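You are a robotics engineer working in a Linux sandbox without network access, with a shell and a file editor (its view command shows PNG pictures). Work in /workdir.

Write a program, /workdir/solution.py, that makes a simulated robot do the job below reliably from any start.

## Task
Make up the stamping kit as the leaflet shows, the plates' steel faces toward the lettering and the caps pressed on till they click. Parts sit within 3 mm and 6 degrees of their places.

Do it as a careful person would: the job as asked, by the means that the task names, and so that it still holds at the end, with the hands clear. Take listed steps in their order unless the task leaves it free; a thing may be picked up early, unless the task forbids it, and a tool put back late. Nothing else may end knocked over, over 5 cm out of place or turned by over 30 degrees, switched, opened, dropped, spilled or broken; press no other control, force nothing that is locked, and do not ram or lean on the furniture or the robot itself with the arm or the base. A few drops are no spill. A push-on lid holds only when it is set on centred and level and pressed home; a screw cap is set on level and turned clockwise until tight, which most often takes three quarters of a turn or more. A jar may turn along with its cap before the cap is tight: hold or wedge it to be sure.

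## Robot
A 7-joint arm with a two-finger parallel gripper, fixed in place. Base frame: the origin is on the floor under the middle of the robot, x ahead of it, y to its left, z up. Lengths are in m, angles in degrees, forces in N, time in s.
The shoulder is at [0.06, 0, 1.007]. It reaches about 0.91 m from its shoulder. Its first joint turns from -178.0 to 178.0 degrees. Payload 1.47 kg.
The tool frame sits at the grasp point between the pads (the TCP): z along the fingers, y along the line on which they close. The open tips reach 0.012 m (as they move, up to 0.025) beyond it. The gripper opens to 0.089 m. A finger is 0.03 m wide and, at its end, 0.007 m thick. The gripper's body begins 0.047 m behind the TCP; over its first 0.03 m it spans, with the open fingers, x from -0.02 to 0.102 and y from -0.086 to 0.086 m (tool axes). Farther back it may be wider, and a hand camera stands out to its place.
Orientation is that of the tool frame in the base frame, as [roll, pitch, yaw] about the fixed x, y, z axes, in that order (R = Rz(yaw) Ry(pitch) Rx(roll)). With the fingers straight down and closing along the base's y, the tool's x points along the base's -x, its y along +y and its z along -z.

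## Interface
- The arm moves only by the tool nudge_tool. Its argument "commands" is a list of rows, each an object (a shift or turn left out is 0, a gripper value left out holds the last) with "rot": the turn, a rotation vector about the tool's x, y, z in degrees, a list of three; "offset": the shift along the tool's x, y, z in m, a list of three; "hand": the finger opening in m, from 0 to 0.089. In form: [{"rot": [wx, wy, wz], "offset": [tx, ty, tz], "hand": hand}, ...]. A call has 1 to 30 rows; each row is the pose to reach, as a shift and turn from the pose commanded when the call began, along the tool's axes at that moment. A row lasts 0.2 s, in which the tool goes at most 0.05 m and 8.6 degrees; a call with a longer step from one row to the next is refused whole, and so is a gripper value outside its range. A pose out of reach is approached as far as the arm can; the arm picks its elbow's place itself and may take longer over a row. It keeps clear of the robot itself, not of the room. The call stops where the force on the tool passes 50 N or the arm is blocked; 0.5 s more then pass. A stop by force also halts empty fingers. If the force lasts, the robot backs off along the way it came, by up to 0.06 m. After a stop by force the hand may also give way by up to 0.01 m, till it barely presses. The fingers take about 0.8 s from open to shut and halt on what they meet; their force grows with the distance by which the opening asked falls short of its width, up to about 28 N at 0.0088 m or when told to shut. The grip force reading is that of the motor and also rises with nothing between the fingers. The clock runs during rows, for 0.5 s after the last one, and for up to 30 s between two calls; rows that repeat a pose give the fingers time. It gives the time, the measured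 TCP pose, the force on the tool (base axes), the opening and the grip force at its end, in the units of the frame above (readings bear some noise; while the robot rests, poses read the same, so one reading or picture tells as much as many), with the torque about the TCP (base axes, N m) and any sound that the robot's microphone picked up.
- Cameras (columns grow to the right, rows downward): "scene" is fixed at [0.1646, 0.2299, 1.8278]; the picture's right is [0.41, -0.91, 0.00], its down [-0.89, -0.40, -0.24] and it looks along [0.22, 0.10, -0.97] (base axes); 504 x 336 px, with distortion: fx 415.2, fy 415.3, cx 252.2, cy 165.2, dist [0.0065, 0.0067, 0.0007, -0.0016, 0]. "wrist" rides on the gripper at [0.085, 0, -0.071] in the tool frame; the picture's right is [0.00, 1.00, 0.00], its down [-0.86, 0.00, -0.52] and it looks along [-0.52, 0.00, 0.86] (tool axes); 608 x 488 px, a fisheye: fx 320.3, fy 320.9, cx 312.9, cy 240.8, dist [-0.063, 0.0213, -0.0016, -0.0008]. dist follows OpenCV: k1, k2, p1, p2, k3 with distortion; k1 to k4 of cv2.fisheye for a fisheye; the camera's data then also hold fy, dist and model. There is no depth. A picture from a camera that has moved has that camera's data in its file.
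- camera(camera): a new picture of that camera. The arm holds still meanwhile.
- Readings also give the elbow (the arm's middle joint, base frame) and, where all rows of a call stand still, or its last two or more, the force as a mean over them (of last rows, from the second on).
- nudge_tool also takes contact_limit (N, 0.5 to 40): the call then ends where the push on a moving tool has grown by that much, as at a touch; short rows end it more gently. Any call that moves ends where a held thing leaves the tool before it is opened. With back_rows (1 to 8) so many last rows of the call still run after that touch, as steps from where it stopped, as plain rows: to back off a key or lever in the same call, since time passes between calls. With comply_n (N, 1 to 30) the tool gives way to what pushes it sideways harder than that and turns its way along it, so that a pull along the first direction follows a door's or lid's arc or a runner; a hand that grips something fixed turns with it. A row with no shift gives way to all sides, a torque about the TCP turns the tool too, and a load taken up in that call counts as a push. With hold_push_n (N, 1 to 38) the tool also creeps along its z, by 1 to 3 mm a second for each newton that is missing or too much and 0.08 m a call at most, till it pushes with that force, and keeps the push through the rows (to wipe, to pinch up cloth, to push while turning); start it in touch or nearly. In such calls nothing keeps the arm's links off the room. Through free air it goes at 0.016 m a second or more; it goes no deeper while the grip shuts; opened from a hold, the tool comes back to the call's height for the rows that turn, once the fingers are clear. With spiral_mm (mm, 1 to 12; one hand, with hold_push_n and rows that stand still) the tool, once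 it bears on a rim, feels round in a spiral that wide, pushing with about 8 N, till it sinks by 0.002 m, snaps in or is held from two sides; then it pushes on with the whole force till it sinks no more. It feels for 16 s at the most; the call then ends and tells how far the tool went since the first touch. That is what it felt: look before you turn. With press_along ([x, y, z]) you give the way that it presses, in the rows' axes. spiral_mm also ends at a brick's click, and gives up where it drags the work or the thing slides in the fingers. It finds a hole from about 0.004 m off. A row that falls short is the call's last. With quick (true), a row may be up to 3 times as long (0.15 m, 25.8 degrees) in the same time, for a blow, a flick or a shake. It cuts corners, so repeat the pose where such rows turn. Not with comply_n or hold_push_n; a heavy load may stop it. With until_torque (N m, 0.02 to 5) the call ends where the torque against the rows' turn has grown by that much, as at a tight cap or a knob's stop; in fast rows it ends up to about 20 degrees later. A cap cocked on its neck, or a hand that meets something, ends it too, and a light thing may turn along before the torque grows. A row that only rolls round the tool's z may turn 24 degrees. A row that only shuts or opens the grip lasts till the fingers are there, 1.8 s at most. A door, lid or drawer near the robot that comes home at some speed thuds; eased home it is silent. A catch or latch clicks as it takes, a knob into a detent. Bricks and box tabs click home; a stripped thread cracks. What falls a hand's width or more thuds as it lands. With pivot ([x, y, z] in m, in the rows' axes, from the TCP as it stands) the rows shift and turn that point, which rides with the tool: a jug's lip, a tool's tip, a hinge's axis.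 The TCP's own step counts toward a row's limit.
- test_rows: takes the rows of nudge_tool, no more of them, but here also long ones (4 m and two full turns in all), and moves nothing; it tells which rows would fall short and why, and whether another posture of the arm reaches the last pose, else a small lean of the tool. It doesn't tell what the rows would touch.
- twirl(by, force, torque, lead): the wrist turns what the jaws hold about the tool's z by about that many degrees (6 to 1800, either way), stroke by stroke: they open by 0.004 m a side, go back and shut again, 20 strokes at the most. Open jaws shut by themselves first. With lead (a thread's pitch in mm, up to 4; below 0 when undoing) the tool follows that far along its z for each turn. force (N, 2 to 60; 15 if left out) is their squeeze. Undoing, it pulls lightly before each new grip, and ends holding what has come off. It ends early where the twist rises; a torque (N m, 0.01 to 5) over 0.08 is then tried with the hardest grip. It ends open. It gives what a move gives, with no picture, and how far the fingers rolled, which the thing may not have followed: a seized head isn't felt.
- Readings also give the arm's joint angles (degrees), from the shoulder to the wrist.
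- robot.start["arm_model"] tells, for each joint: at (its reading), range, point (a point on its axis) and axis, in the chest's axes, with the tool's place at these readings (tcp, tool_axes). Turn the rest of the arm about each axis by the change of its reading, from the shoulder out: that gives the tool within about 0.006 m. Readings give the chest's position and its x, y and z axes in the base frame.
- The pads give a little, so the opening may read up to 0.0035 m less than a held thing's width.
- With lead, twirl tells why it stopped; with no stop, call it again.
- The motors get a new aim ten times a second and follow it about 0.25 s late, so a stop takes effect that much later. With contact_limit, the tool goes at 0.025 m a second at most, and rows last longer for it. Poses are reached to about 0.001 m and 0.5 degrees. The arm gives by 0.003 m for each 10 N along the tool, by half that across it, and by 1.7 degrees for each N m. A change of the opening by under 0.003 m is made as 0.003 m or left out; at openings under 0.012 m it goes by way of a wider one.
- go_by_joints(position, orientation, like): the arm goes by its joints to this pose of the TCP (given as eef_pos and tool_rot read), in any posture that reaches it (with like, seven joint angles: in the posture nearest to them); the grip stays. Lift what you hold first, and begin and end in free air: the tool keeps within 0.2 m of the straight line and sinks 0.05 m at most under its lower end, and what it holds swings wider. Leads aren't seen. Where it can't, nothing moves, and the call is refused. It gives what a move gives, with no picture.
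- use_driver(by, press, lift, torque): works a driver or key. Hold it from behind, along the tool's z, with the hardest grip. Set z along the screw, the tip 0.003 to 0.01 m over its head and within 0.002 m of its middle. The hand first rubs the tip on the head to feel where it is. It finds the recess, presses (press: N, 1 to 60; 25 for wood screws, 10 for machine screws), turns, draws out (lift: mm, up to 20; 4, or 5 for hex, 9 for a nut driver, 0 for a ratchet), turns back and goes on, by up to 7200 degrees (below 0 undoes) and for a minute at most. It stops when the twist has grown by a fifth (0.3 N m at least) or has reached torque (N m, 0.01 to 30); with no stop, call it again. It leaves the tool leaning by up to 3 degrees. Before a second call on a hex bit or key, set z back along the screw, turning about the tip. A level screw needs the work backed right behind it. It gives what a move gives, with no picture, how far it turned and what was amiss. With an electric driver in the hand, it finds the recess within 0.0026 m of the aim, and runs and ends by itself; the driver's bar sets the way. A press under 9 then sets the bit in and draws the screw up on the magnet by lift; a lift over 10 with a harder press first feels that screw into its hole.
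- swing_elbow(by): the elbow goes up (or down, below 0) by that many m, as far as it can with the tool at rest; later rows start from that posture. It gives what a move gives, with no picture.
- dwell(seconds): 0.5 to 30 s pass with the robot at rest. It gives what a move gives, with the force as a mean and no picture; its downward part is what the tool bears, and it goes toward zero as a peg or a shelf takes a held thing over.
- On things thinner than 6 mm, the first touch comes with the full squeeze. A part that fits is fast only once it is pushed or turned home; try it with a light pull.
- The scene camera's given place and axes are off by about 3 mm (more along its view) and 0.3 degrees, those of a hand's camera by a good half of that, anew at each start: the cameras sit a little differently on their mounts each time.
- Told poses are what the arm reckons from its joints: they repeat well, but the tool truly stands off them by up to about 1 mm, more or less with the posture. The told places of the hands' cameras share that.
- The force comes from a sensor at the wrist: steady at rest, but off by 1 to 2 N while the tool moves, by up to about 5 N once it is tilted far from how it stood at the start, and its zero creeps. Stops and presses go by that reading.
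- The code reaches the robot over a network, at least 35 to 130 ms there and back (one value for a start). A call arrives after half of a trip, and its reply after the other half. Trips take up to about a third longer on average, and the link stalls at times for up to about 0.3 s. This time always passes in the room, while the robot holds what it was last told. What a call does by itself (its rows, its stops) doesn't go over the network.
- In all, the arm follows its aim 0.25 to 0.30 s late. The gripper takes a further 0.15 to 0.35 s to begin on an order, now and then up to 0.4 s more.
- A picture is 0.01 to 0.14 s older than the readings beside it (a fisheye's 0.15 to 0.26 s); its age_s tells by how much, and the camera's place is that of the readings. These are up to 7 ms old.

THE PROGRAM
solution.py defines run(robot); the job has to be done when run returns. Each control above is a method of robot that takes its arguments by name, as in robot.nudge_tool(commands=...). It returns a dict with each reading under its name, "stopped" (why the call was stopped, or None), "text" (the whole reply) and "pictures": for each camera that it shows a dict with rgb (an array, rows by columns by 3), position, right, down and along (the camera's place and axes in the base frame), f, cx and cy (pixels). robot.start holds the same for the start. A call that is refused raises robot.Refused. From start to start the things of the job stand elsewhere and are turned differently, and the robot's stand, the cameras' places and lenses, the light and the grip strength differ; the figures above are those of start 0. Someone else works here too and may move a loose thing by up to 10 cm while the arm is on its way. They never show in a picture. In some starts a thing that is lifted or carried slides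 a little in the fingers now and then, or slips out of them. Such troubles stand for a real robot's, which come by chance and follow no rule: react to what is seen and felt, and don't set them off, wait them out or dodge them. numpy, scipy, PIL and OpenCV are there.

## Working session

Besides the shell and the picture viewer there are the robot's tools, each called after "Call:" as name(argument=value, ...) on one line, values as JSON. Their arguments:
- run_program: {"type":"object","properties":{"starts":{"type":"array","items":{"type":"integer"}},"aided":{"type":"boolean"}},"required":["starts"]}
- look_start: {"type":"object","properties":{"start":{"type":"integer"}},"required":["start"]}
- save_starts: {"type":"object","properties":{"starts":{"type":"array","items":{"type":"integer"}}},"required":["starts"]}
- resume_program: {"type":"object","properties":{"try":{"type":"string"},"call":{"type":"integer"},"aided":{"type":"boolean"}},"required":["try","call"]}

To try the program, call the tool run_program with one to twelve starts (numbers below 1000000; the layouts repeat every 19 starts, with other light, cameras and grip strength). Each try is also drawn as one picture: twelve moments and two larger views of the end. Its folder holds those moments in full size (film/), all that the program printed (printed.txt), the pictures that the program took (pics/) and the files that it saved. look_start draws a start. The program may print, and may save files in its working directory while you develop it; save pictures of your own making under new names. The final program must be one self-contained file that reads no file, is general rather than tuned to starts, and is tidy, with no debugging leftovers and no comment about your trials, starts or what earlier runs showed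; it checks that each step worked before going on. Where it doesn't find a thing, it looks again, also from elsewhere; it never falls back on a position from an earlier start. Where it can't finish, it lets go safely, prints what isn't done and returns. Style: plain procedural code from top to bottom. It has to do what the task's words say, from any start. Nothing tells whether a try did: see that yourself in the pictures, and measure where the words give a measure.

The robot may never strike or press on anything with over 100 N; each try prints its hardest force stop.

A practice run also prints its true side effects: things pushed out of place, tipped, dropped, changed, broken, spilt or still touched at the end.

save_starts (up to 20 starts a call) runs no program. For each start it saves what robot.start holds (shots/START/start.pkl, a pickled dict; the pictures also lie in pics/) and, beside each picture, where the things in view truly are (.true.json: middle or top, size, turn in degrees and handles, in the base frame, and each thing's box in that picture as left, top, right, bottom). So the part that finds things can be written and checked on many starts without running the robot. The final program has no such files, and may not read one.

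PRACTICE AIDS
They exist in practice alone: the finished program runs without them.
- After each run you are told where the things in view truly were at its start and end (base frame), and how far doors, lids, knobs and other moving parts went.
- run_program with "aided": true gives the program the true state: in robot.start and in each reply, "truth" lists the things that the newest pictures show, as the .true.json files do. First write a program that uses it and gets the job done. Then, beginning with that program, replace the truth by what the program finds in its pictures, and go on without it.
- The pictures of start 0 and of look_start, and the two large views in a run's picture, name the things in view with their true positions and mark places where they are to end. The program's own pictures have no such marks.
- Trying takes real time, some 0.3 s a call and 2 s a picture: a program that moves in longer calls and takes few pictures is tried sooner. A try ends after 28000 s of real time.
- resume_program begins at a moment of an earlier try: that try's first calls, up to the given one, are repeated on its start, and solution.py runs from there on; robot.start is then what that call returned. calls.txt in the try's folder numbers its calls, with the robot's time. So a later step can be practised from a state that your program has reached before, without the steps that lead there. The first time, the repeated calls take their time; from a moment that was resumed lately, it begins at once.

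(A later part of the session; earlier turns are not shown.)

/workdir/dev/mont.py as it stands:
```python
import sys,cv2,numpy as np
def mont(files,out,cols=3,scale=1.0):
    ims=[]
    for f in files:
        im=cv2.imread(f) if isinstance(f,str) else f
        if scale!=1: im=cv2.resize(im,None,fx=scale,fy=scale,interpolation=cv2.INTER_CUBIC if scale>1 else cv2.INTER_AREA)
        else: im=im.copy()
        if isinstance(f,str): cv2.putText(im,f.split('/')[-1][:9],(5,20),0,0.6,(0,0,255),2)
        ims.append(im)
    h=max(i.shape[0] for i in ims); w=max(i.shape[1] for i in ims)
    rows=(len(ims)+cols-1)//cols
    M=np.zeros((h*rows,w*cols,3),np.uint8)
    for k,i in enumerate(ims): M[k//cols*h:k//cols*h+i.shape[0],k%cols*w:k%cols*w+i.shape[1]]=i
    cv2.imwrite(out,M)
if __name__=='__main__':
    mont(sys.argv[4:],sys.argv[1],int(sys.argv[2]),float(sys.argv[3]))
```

View /tmp/a.png

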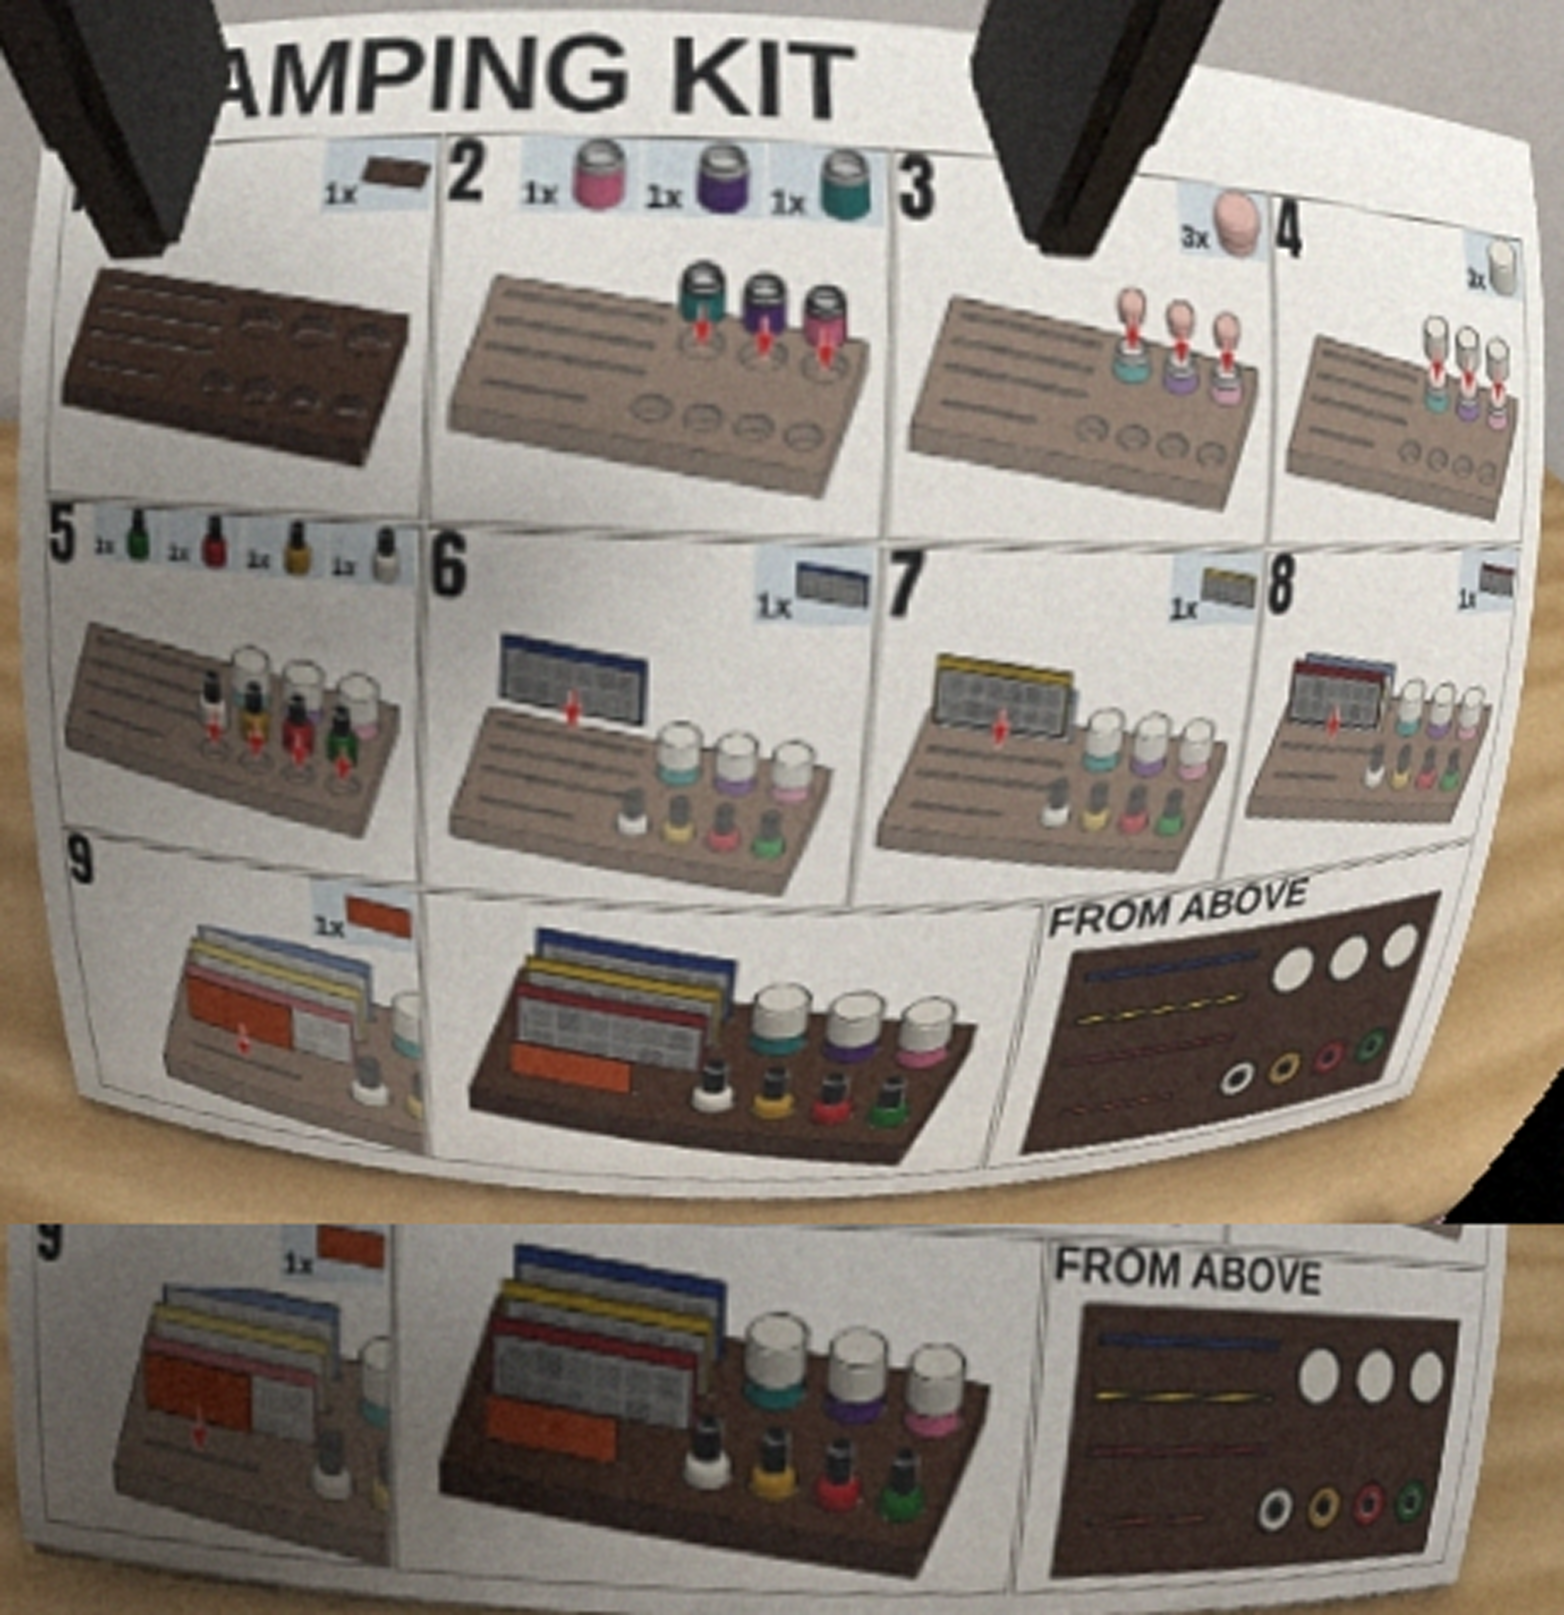

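```bash
cd /workdir; cat > dev/cam.py <<'E'
import json,cv2,numpy as np
def load(base):
    p=json.load(open(base+'.json')); p['rgb']=cv2.imread(base+'.png')[...,::-1].copy()
    for k in ('position','right','down','along','dist'): p[k]=np.array(p[k],float)
    return p
def project(p,X):
    X=np.asarray(X,float); d=X-p['position']
    x=d@p['right']; y=d@p['down']; z=d@p['along']; k=p['dist']
    if p['model']=='fisheye':
        r=np.hypot(x,y)+1e-12; t=np.arctan2(r,z); t2=t*t
        s=t*(1+t2*(k[0]+t2*(k[1]+t2*(k[2]+t2*k[3]))))/r
        return np.stack([p['cx']+p['f']*x*s,p['cy']+p['fy']*y*s],-1)
    x=x/z;y=y/z;r2=x*x+y*y; s=1+r2*(k[0]+r2*(k[1]+r2*k[4]))
    return np.stack([p['cx']+p['f']*(x*s+2*k[2]*x*y+k[3]*(r2+2*x*x)),p['cy']+p['fy']*(y*s+k[2]*(r2+2*y*y)+2*k[3]*x*y)],-1)
def ray(p,uv):
    uv=np.asarray(uv,float).reshape(-1,1,2); K=np.array([[p['f'],0,p['cx']],[0,p['fy'],p['cy']],[0,0,1]])
    n=(cv2.fisheye.undistortPoints(uv,K,p['dist']) if p['model']=='fisheye' else cv2.undistortPoints(uv,K,p['dist']))[:,0]
    d=n[:,:1]*p['right']+n[:,1:]*p['down']+p['along']
    return d/np.linalg.norm(d,axis=1,keepdims=True)
def onz(p,uv,z):
    d=ray(p,uv); return p['position']+d*((z-p['position'][2])/d[:,2:])
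def ortho(p,c,u,v,w,h,res):
    a=(np.arange(int(w/res))+.5)*res-w/2; b=h/2-(np.arange(int(h/res))+.5)*res
    X=np.array(c)+a[None,:,None]*np.array(u)+b[:,None,None]*np.array(v)
    m=project(p,X).astype(np.float32)
    return cv2.remap(p['rgb'],m[...,0],m[...,1],cv2.INTER_CUBIC)
E
python3 - <<'E'
import sys; sys.path.insert(0,'dev')
from cam import *
u=np.array([.7071,-.7071,0]); v=np.array([.7071,.7071,0])
p=load('runs/004_start14/pics/024_wrist')
o=ortho(p,[.39,.355,.77],u,v,.36,.2,.0002)
o=np.clip(o*1.8,0,255).astype(np.uint8)
for x in range(-18,19): cv2.line(o,(900+x*50,0),(900+x*50,15 if x%5 else 35),(255,0,0))
for y in range(-10,11): cv2.line(o,(0,500+y*50),(15 if y%5 else 35,500+y*50),(255,0,0))
cv2.imwrite('/tmp/a.png',o[...,::-1])
p=load('runs/004_start14/pics/003_wrist')
print(onz(p,[[130,137],[422,146]],.74))
E
```

```text
[[0.6955295  0.27528878 0.74      ]
 [0.41691136 0.60217511 0.74      ]]
```

View /tmp/a.png

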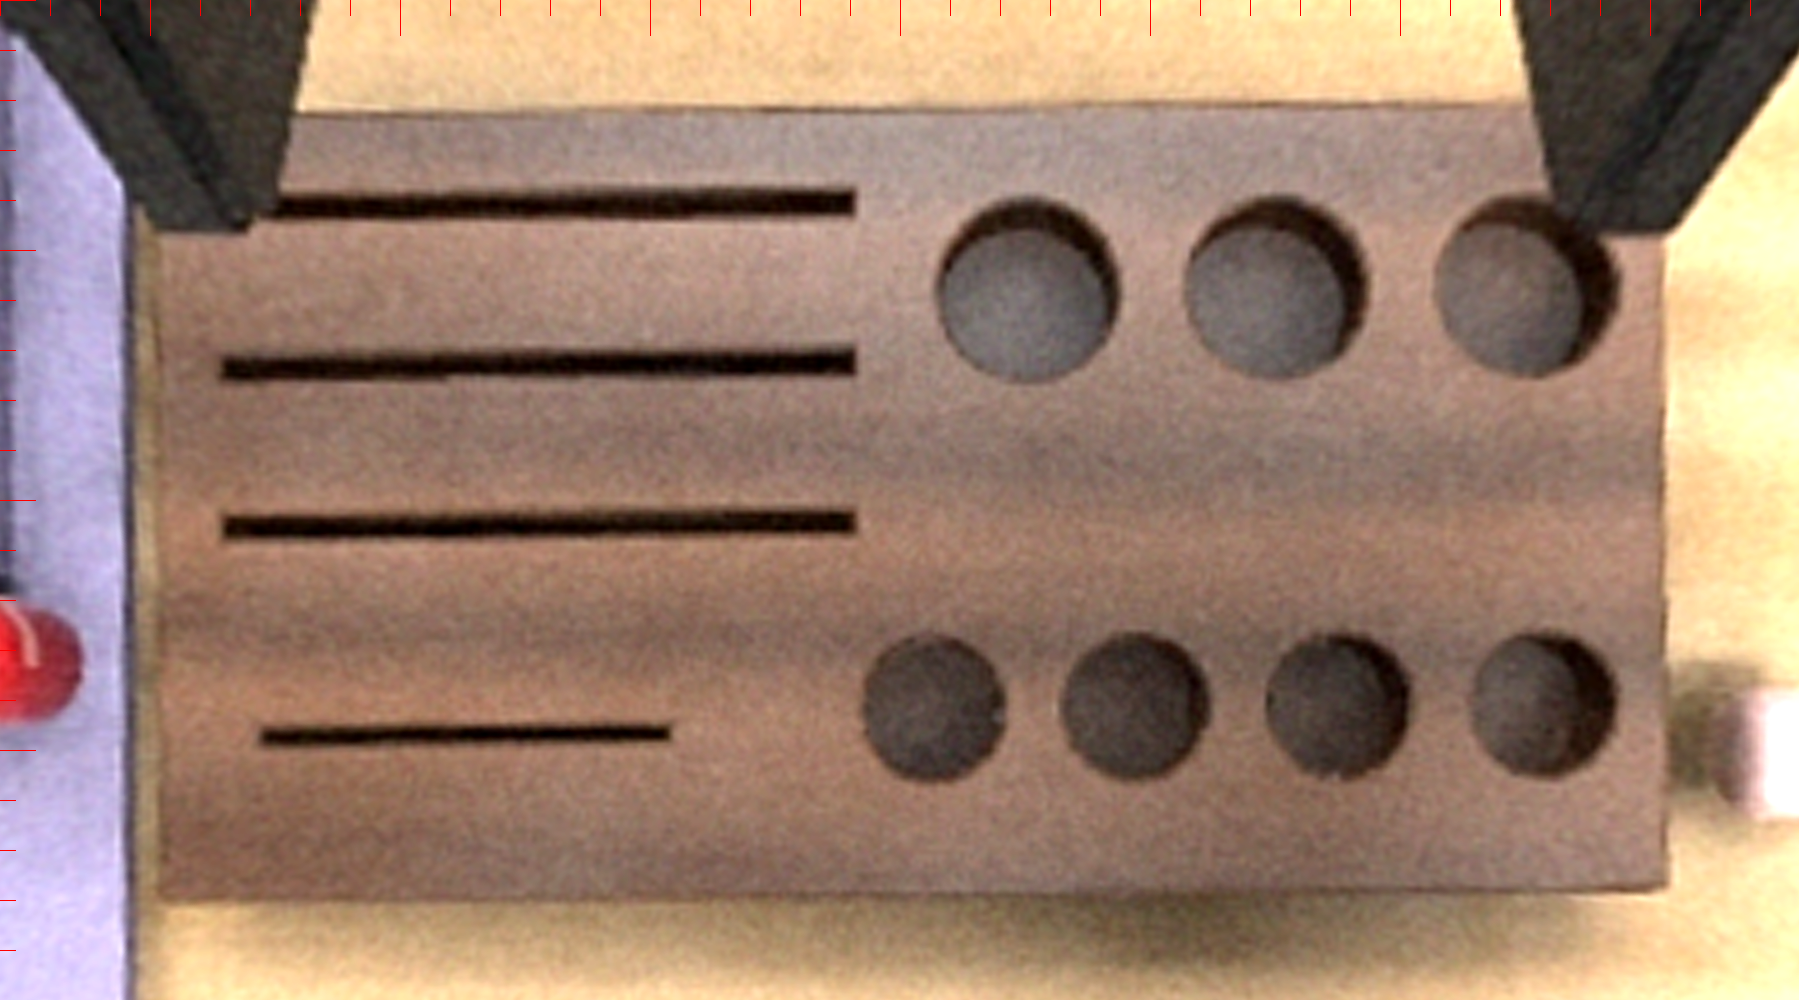

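```bash
cd /workdir; python3 - <<'E'
import sys,pickle; sys.path.insert(0,'dev')
from cam import *
outs=[]
for s in (8,14,13):
    st=pickle.load(open(f'shots/{s}/start.pkl','rb')); p=st['pictures']['scene']
    c=np.array(st['eef_pos'])+[0,0,.11]
    o=ortho(p,c,[1,0,0],[0,0,1],.3,.34,.0005).copy()
    for x in range(-15,16,5): cv2.line(o,(300+x*20,0),(300+x*20,680),(255,0,0) if x else (0,255,0))
    for z in range(-5,30,5): cv2.line(o,(0,340+220-z*20),(600,340+220-z*20),(255,0,0) if z else (0,255,0))
    outs.append(o)
cv2.imwrite('/tmp/a.png',np.hstack(outs)[...,::-1])
E
```

```text
(no output)
```

View /tmp/a.png

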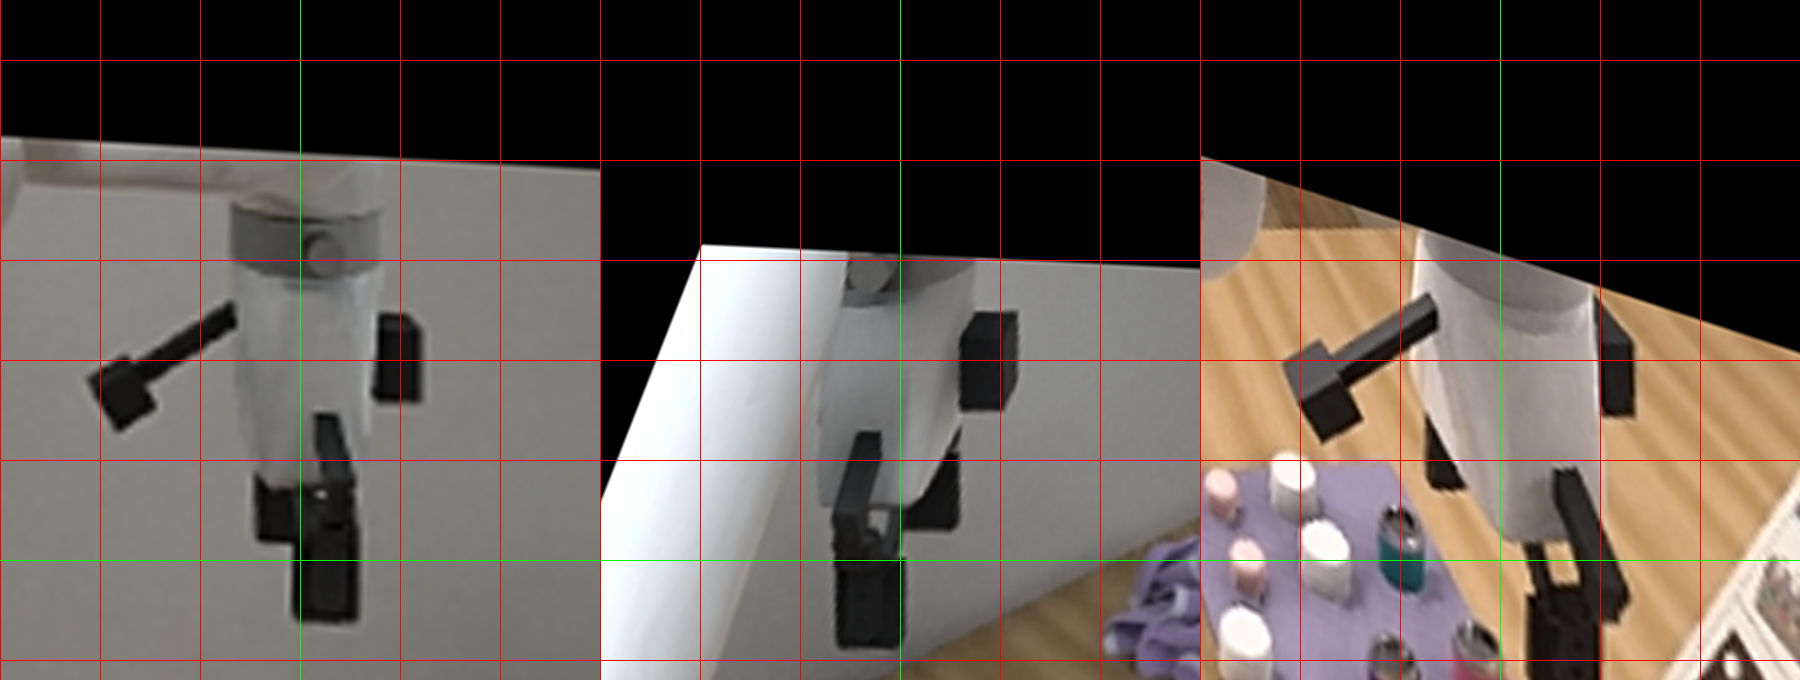

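View /workdir/runs/004_start14/film.png

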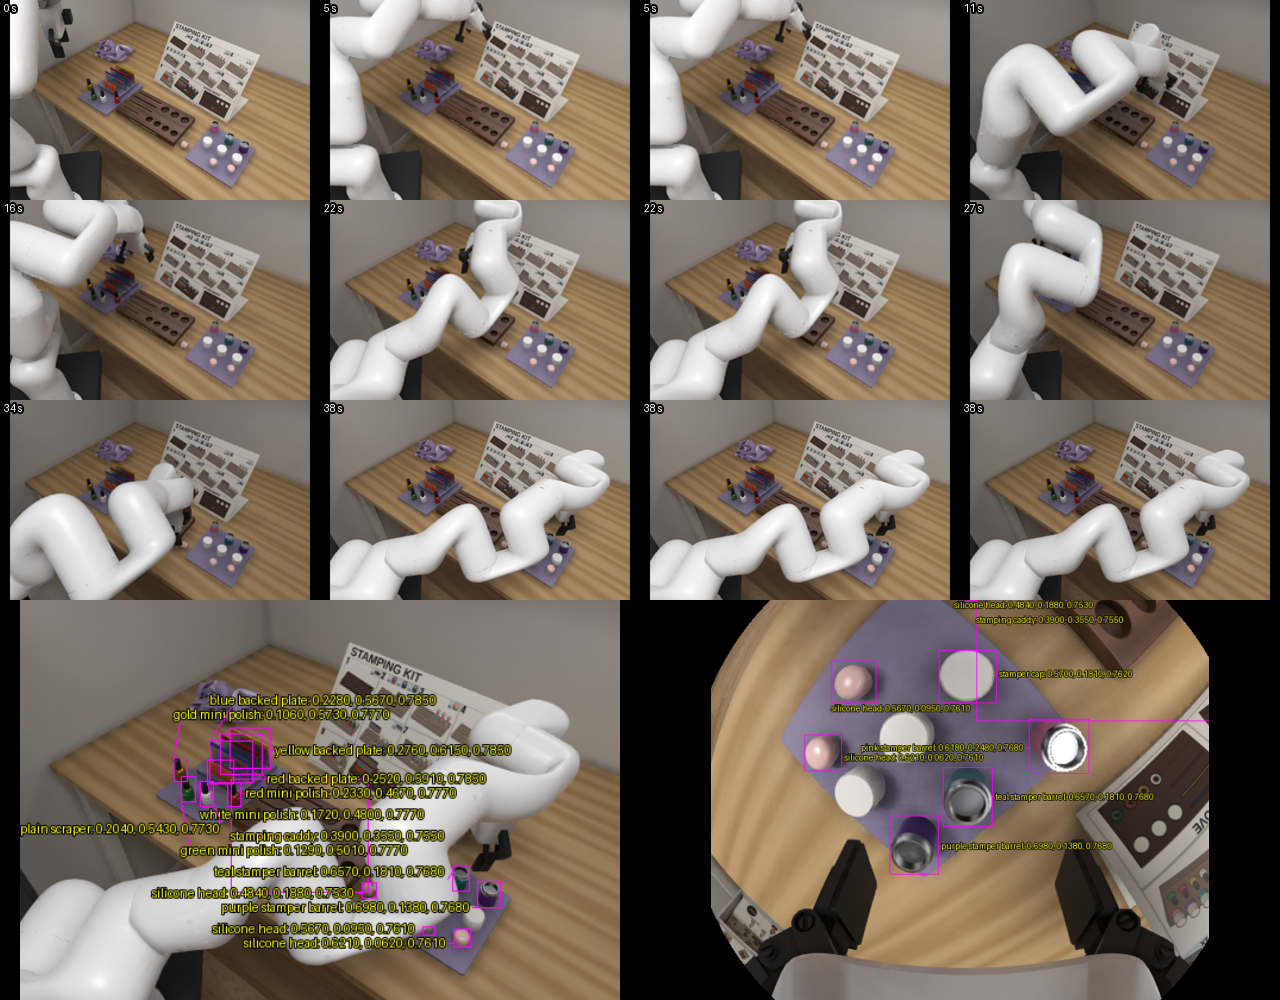

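```bash
cd /workdir; cat >> dev/cam.py <<'E'
def tri(obs):
    A=np.zeros((3,3)); b=np.zeros(3)
    for p,uv in obs:
        d=ray(p,uv)[0]; M=np.eye(3)-np.outer(d,d); A+=M; b+=M@p['position']
    return np.linalg.solve(A,b)
E
python3 - <<'E'
import sys,pickle; sys.path.insert(0,'dev')
from cam import *
w=load('runs/004_start14/pics/003_wrist'); s=load('runs/004_start14/pics/000_scene')
f=lambda a:(np.array(a)+.5)/3-.5
TL=tri([(w,[413,359]),(s,f([832,107]))]); TR=tri([(w,[124,346]),(s,f([1261,277]))])
BL=tri([(w,[422,146]),(s,f([726,410]))]); BR=tri([(w,[130,137]),(s,f([1097,616]))])
print(TL,TR,BL,BR); print(np.linalg.norm(TL-TR),np.linalg.norm(BL-BR),np.linalg.norm(TL-BL),np.linalg.norm(TR-BR), np.degrees(np.arcsin((TL-BL)[2]/np.linalg.norm(TL-BL))))
print(onz(s,f([1203,503]),.74))
print('table',onz(s,[f([627,113]),f([115,445]),f([1065,1005])],.74))
# rack etc
a=load('runs/004_start14/pics/026_wrist'); b=load('runs/004_start14/pics/030_wrist')
u=np.array([.7071,-.7071,0]); v=np.array([.7071,.7071,0])
cv2.imwrite('/tmp/a.png',np.hstack([cv2.resize(a['rgb'][40:380,300:608],None,fx=3,fy=3,interpolation=cv2.INTER_CUBIC),cv2.resize(b['rgb'][80:420,190:520],None,fx=3,fy=3,interpolation=cv2.INTER_CUBIC)])[...,::-1])
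E
```

```text
[0.52782441 0.69336018 1.00729556] [0.79444114 0.3735002  1.01113192] [0.41554248 0.59910601 0.7422539 ] [0.68289679 0.27652674 0.75355214]
0.4164247895569349 0.4191221352430546 0.3028830907822146 0.29697362723510207 61.052386600424335
[[0.83243324 0.40954518 0.74      ]]
table [[ 0.35530225  1.25263385  0.74      ]
 [-0.17032146  0.62587556  0.74      ]
 [ 0.56195597 -0.02724803  0.74      ]]
```

View /tmp/a.png

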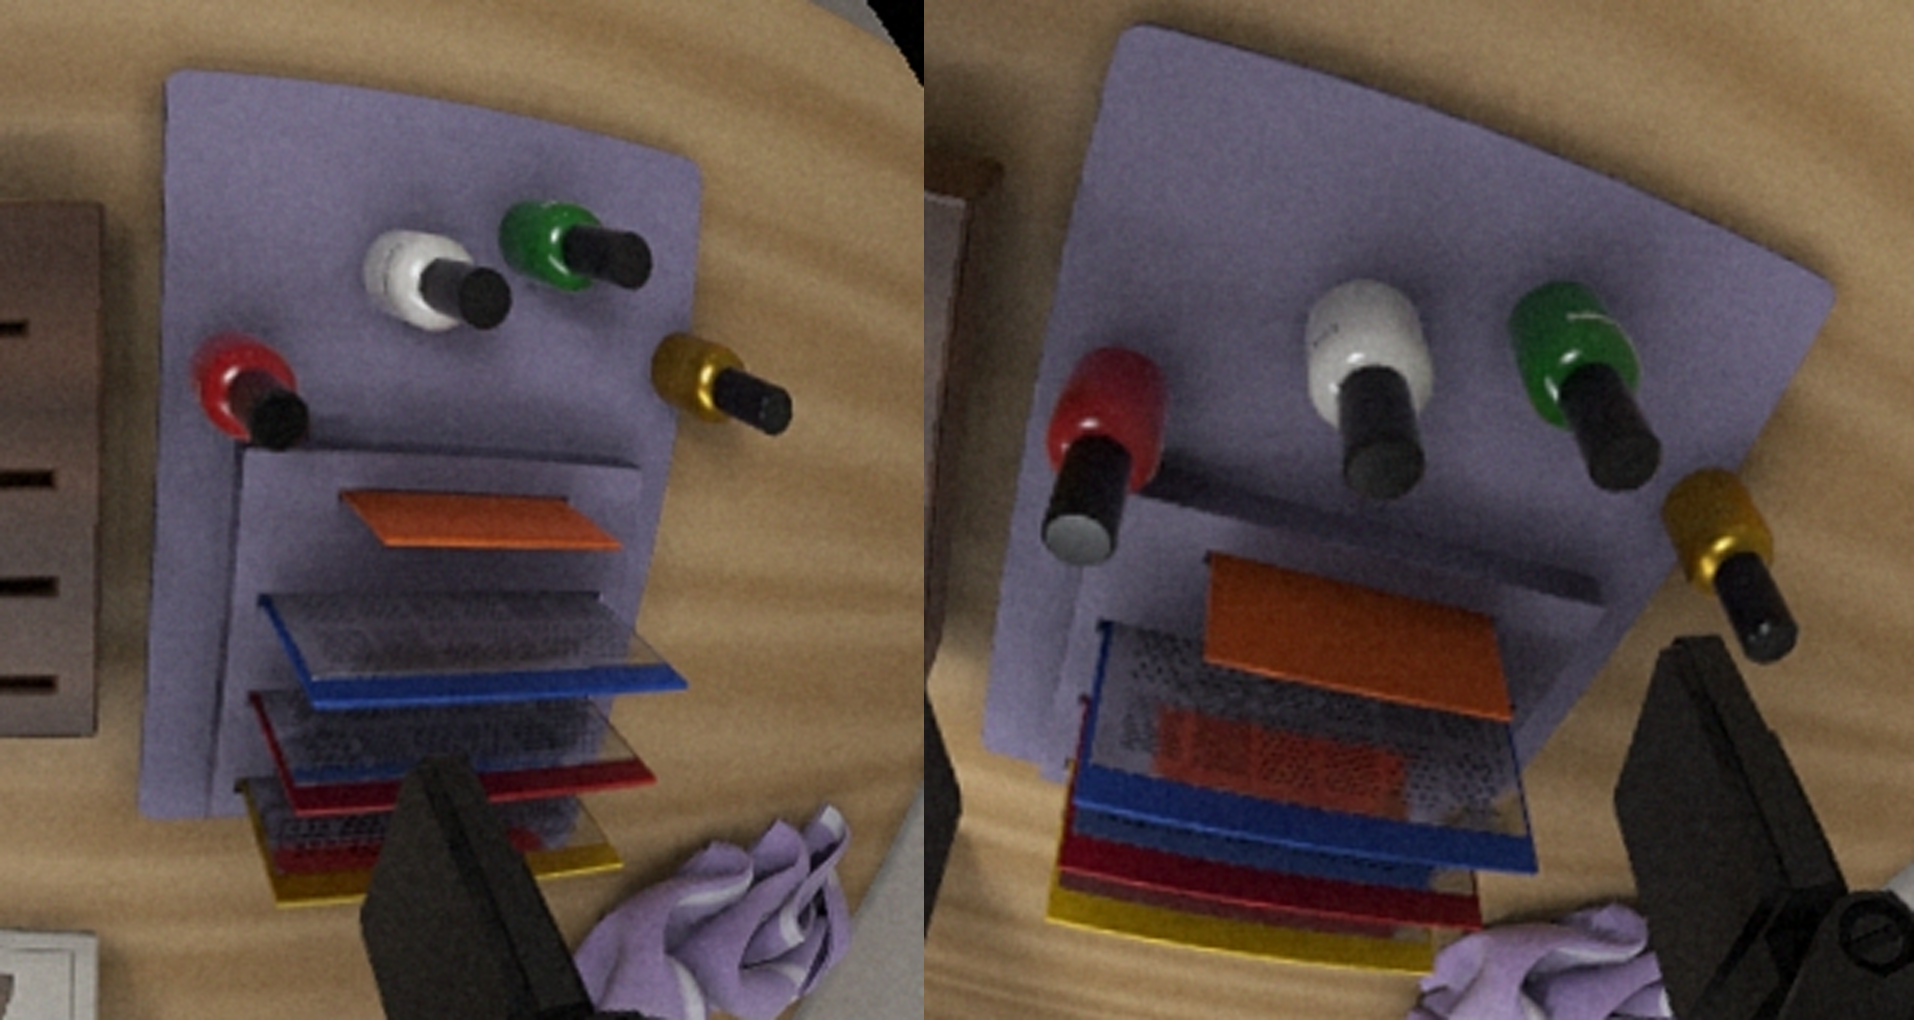

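```bash
cd /workdir; cat > dev/kin0.py <<'E'
import pickle, math, time
import numpy as np, cv2
from scipy.spatial.transform import Rotation as Rot
S={}
LOG=[]
def note(r):
    S['r']=r; S['p']=np.array(r['eef_pos'],float); S['R']=Rot.from_euler('xyz',r['tool_rot'],degrees=True).as_matrix(); S['q']=np.array(r['joint angles'],float)
    return r
def setup(st):
    m=st['arm_model']; C=np.array(st['chest axes']).T; o=np.array(st['chest position'])
    S['arm']=dict(at=np.array(m['at']),lim=np.array(m['range']),pt=np.array(m['point'])@C.T+o,ax=np.array(m['axis'])@C.T,tcp=C@m['tcp']+o,R=C@np.array(m['tool_axes']).T)
    S['arm']['ax']/=np.linalg.norm(S['arm']['ax'],axis=1,keepdims=True)
def fk(q):
    A=S['arm']; q=np.atleast_2d(q); n=len(q)
    R=np.tile(np.eye(3),(n,1,1)); t=np.zeros((n,3)); P=np.zeros((n,7,3)); X=np.zeros((n,7,3))
    for j in range(7):
        P[:,j]=R@A['pt'][j]+t; X[:,j]=R@A['ax'][j]
        R=R@Rot.from_rotvec(np.radians(q[:,j]-A['at'][j])[:,None]*A['ax'][j]).as_matrix()
        t=P[:,j]-R@A['pt'][j]
    return R@A['tcp']+t,R@A['R'],P,X
def ik(p,R):
    A=S['arm']; p=np.atleast_2d(p); R=R.reshape(-1,3,3); n=len(p)
    d=p-0.27*R[:,:,2]-A['pt'][0]; az=np.degrees(np.arctan2(d[:,1],d[:,0]))
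    h=np.degrees(np.arctan2(R[:,0,1],-R[:,1,1]))
    q=np.tile([0,0,0,100,0,80,0.],(n,1)); q[:,0]=az; q[:,6]=(az-h+180)%360-180
    for it in range(40):
        t,Rt,P,X=fk(q)
        e=np.hstack([p-t,0.3*Rot.from_matrix(R@Rt.transpose(0,2,1)).as_rotvec()])
        J=np.concatenate([np.cross(X,t[:,None]-P),0.3*X],2).transpose(0,2,1)
        J=np.concatenate([J,np.tile([[[0,0,0.05,0,0,0,0]]],(n,1,1))],1); e=np.hstack([e,-0.05*np.radians(q[:,2:3])])
        dq=np.linalg.solve(J.transpose(0,2,1)@J+1e-4*np.eye(7),(J.transpose(0,2,1)@e[...,None]))[...,0]
        dq=np.degrees(dq); q=q+dq/np.maximum(1,np.abs(dq).max(1,keepdims=True)/20)
    return q,np.linalg.norm(e[:,:6],axis=1)
def frame(h,t=0):
    return Rot.from_euler('yz',[-t,h],degrees=True).as_matrix()@np.diag([1.,-1,-1])
def rows_to(p,R,step=0.04,turn=7.5,hand=None):
    d=S['R'].T@(np.array(p)-S['p']); w=Rot.from_matrix(S['R'].T@R).as_rotvec(degrees=True)
    n=max(1,int(math.ceil(max(np.linalg.norm(d)/step,np.linalg.norm(w)/turn))))
    rows=[{'offset':list(d*k/n),'rot':list(w*k/n)} for k in range(1,n+1)]
    if hand is not None:
        for r in rows: r['hand']=hand
    return rows
def move(p,R,step=0.04,turn=7.5,hand=None,**kw):
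    for _ in range(5):
        rows=rows_to(p,R,step,turn,hand)
        r=note(S['robot'].nudge_tool(commands=rows[:30],**kw))
        if len(rows)<=30 or r['stopped']: break
    return r
def goto(p,R):
    q,e=ik(np.array(p),R); t0=S['r']['time_s']
    try:
        r=note(S['robot'].go_by_joints(position=list(p),orientation=list(Rot.from_matrix(R).as_euler('xyz',degrees=True)),like=list(q[0])))
        print('goto',np.round(p,3),'plan',np.round(q[0]),'%.4f'%e[0],'got',S['q'],'err',np.round(S['p']-p,4),'dt %.1f'%(r['time_s']-t0),r['stopped'])
    except S['robot'].Refused as ex:
        print('refused',np.round(p,3),np.round(q[0]),ex)
def snap(name='wrist',tag=''):
    r=S['robot'].camera(camera=name); r['tcp']=(S['p'].copy(),S['R'].copy()); r['q']=S['q'].copy(); r['gap']=S['r']['finger_gap']
    LOG.append((tag,r)); return r
def dump():
    pickle.dump(LOG,open('log.pkl','wb'))
E
cat dev/kin0.py > solution.py; cat >> solution.py <<'E'
def run(robot):
    S['robot']=robot; note(robot.start); setup(robot.start)
    print(fk(S['q'])[:2])
    move([S['p'][0],S['p'][1],1.12],S['R'])
    for a in (-50,-20,10,40,70):
        p=np.array([0.06+0.37*np.cos(np.radians(a)),0.37*np.sin(np.radians(a)),1.12])
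        goto(p,frame(a,40)); snap(tag='survey')
    dump()
E
```

```text
(no output)
```

Call:
run_program(starts=[0,7], aided=true)

```text
start 0: the program ran to its end; ended at 9 s after 11 calls; force stops 0; side effects: none; picture: runs/005_start0/film.png
truly, at the start (base frame, m): stamping caddy middle [0.467, 0.304, 0.755], turned 50.0 degrees; teal stamper barrel middle [0.741, 0.191, 0.768], turned -139.0 degrees; silicone head middle [0.607, 0.159, 0.761], turned -131.0 degrees; purple stamper barrel middle [0.765, 0.143, 0.768], turned -45.0 degrees; silicone head middle [0.61, 0.029, 0.753], turned -41.0 degrees; pink stamper barrel middle [0.68, 0.228, 0.768], turned -45.0 degrees; silicone head middle [0.677, 0.055, 0.761], turned -45.0 degrees; white mini polish middle [0.432, 0.477, 0.754], turned -140.0 degrees; gold mini polish middle [0.201, 0.709, 0.754], turned 59.0 degrees; red mini polish middle [0.259, 0.486, 0.777], turned -20.0 degrees; green mini polish middle [0.199, 0.501, 0.777], turned -45.0 degrees; blue backed plate middle [0.298, 0.567, 0.785], turned -45.0 degrees; yellow backed plate middle [0.346, 0.615, 0.785], turned -45.0 degrees; red backed plate middle [0.322, 0.591, 0.785], turned -45.0 degrees; plain scraper middle [0.274, 0.543, 0.773], turned -45.0 degrees; stamper cap middle [0.575, 0.086, 0.759], turned 32.0 degrees
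truly, at the end (base frame, m): stamping caddy middle [0.467, 0.304, 0.755], turned 50.0 degrees; teal stamper barrel middle [0.741, 0.191, 0.768], turned -139.0 degrees; silicone head middle [0.607, 0.159, 0.761], turned -131.0 degrees; purple stamper barrel middle [0.765, 0.143, 0.768], turned -45.0 degrees; silicone head middle [0.61, 0.029, 0.753], turned -41.0 degrees; pink stamper barrel middle [0.68, 0.228, 0.768], turned -45.0 degrees; silicone head middle [0.677, 0.055, 0.761], turned -45.0 degrees; white mini polish middle [0.432, 0.477, 0.754], turned -140.0 degrees; gold mini polish middle [0.201, 0.709, 0.754], turned 59.0 degrees; red mini polish middle [0.259, 0.486, 0.777], turned -20.0 degrees; green mini polish middle [0.199, 0.501, 0.777], turned -45.0 degrees; blue backed plate middle [0.298, 0.567, 0.785], turned -45.0 degrees; yellow backed plate middle [0.346, 0.615, 0.785], turned -45.0 degrees; red backed plate middle [0.322, 0.591, 0.785], turned -45.0 degrees; plain scraper middle [0.274, 0.543, 0.773], turned -45.0 degrees; stamper cap middle [0.575, 0.086, 0.759], turned 32.0 degrees
(array([[ 0.39773179, -0.02475052,  1.06077572]]), array([[[-9.99995916e-01,  2.60015532e-03, -2.61700868e-03],
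        [ 2.60132991e-03,  9.99998575e-01, -3.55540206e-04],
        [ 2.61568030e-03, -3.59945317e-04, -9.99997252e-01]]]))
refused [ 0.298 -0.283  1.12 ] [-50. -52.  -0. 149.   0.  42.  -0.] it found no way there; nothing moved
goto [ 0.408 -0.127  1.12 ] plan [-20. -52.  -0. 149.   0.  42.  -0.] 0.0000 got [-19.3 -51.4  -0.6 149.4  -0.8  42.1   0.8] err [ 0.0002 -0.0001 -0.0005] dt 3.8 None
goto [0.424 0.064 1.12 ] plan [ 10. -52.  -0. 149.   0.  42.  -0.] 0.0000 got [ 9.800e+00 -5.160e+01  1.000e-01  1.495e+02  4.000e-01  4.190e+01
 -4.000e-01] err [ 0.      0.0002 -0.0001] dt 1.5 None
goto [0.343 0.238 1.12 ] plan [ 40. -52.   0. 149.   0.  42.  -0.] 0.0000 got [ 40.2 -51.5   0.  149.5  -0.5  42.    0.7] err [-0.0001  0.0005 -0.0003] dt 1.5 None
goto [0.187 0.348 1.12 ] plan [ 70. -52.   0. 149.   0.  42.  -0.] 0.0000 got [ 68.8 -51.4   0.9 149.3   1.5  42.3  -1.2] err [0.0002 0.0003 0.0001] dt 1.4 None

start 7: the program ran to its end; ended at 10 s after 11 calls; force stops 0; side effects: none; picture: runs/005_start7/film.png
truly, at the start (base frame, m): stamping caddy middle [0.494, -0.14, 0.755], turned -91.0 degrees; teal stamper barrel middle [0.56, -0.359, 0.768], turned 47.0 degrees; silicone head middle [0.361, -0.488, 0.753], turned 93.0 degrees; purple stamper barrel middle [0.506, -0.499, 0.768], turned -176.0 degrees; silicone head middle [0.424, -0.434, 0.761], turned -87.0 degrees; pink stamper barrel middle [0.425, -0.351, 0.768], turned -115.0 degrees; silicone head middle [0.427, -0.494, 0.761], turned -87.0 degrees; white mini polish middle [0.436, 0.087, 0.777], turned -12.0 degrees; gold mini polish middle [0.398, 0.287, 0.754], turned 177.0 degrees; red mini polish middle [0.378, -0.006, 0.753], turned -2.0 degrees; green mini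 polish middle [0.398, 0.166, 0.777], turned -93.0 degrees; blue backed plate middle [0.514, 0.138, 0.785], turned -93.0 degrees; yellow backed plate middle [0.582, 0.135, 0.785], turned -93.0 degrees; red backed plate middle [0.548, 0.136, 0.785], turned -93.0 degrees; plain scraper middle [0.48, 0.139, 0.773], turned -93.0 degrees; stamper cap middle [0.485, -0.345, 0.762], turned 67.0 degrees
truly, at the end (base frame, m): stamping caddy middle [0.494, -0.14, 0.755], turned -91.0 degrees; teal stamper barrel middle [0.56, -0.359, 0.768], turned 47.0 degrees; silicone head middle [0.361, -0.488, 0.753], turned 93.0 degrees; purple stamper barrel middle [0.506, -0.499, 0.768], turned -176.0 degrees; silicone head middle [0.424, -0.434, 0.761], turned -87.0 degrees; pink stamper barrel middle [0.425, -0.351, 0.768], turned -115.0 degrees; silicone head middle [0.427, -0.494, 0.761], turned -87.0 degrees; white mini polish middle [0.436, 0.087, 0.777], turned -12.0 degrees; gold mini polish middle [0.398, 0.287, 0.754], turned 177.0 degrees; red mini polish middle [0.378, -0.006, 0.753], turned -2.0 degrees; green mini polish middle [0.398, 0.166, 0.777], turned -93.0 degrees; blue backed plate middle [0.514, 0.138, 0.785], turned -93.0 degrees; yellow backed plate middle [0.582, 0.135, 0.785], turned -93.0 degrees; red backed plate middle [0.548, 0.136, 0.785], turned -93.0 degrees; plain scraper middle [0.48, 0.139, 0.773], turned -93.0 degrees; stamper cap middle [0.485, -0.345, 0.762], turned 67.0 degrees
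(array([[ 0.47340466, -0.16031103,  1.04467955]]), array([[[-9.99999626e-01,  1.01859809e-03, -4.35090699e-04],
        [ 1.01841533e-03,  9.99999445e-01,  6.95556437e-04],
        [ 4.35918930e-04,  6.94952967e-04, -9.99999788e-01]]]))
refused [ 0.298 -0.283  1.12 ] [-50. -52.   0. 149.  -0.  42.  -0.] it found no way there; nothing moved
goto [ 0.408 -0.127  1.12 ] plan [-20. -52.  -0. 149.   0.  42.  -0.] 0.0000 got [-1.960e+01 -5.140e+01 -3.000e-01  1.493e+02 -3.000e-01  4.220e+01
  1.000e-01] err [ 0.0003  0.0001 -0.0002] dt 4.1 None
goto [0.424 0.064 1.12 ] plan [ 10. -52.  -0. 149.   0.  42.  -0.] 0.0000 got [ 9.700e+00 -5.150e+01  3.000e-01  1.494e+02  3.000e-01  4.210e+01
 -1.000e-01] err [ 0.0002 -0.0003 -0.0001] dt 1.5 None
goto [0.343 0.238 1.12 ] plan [ 40. -52.  -0. 149.   0.  42.  -0.] 0.0000 got [ 4.030e+01 -5.140e+01 -1.000e-01  1.491e+02 -3.000e-01  4.250e+01
  4.000e-01] err [-0.0008  0.0006  0.0005] dt 1.5 None
goto [0.187 0.348 1.12 ] plan [ 70. -52.  -0. 149.   0.  42.  -0.] 0.0000 got [ 68.9 -51.6   0.9 149.5   1.4  42.   -1.2] err [-0.0004  0.0003  0.0002] dt 1.6 None
```

```bash
cd /workdir; F=(runs/005_start0/pics/0*wrist.png); G=(runs/005_start7/pics/0*wrist.png); python3 dev/mont.py /tmp/a.png 4 0.8 ${F[@]:2:4} ${G[@]:2:4}
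```

```text
(no output)
```

View /tmp/a.png

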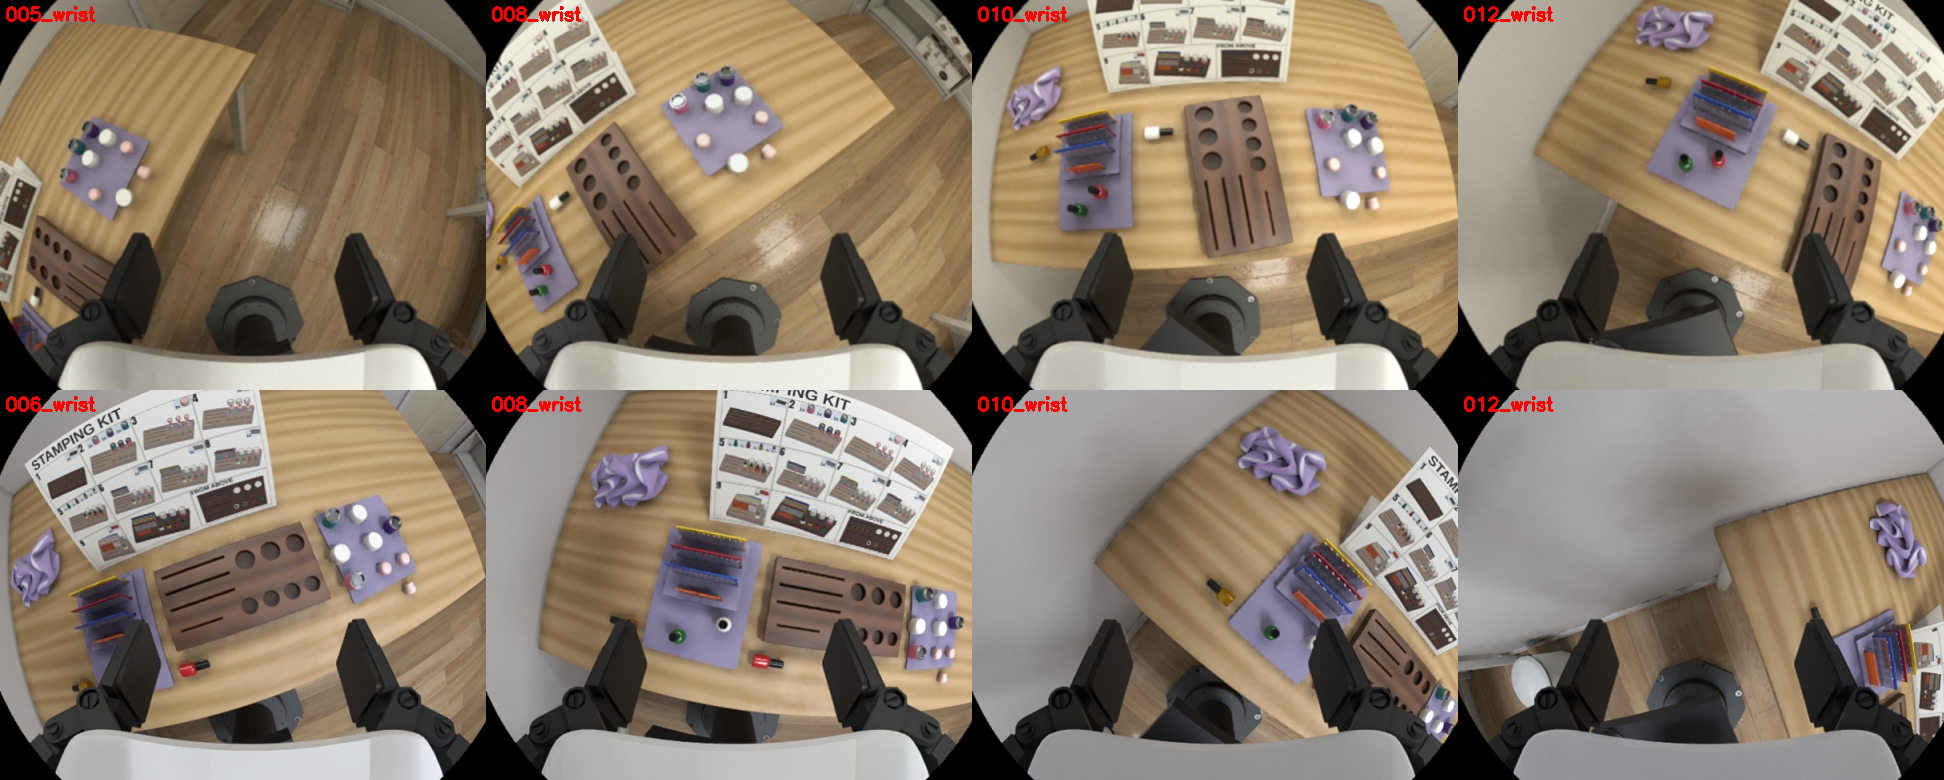

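```bash
cd /workdir; cat dev/kin0.py > solution.py; cat >> solution.py <<'E'
def run(robot):
    S['robot']=robot; note(robot.start); setup(robot.start)
    c=robot.start['pictures']['scene']
    move([S['p'][0],S['p'][1],1.15],S['R'])
    x=-c['along']; z=c['down']; R=np.stack([x,np.cross(z,x),z],1)
    p=c['position']+0.3*c['along']+0.05*z
    goto(p,R)
    for g in (0.089,0.044,0.02,0.0):
        note(robot.nudge_tool(commands=[{'hand':g}])); print(S['r']['finger_gap'],S['r']['finger_force'],S['r']['time_s']); snap('scene'); snap()
    note(robot.nudge_tool(commands=[{'hand':0.044}]))
    R=R@Rot.from_euler('z',90,degrees=True).as_matrix()
    goto(p,R); snap('scene')
    dump()
E
```

```text
(no output)
```

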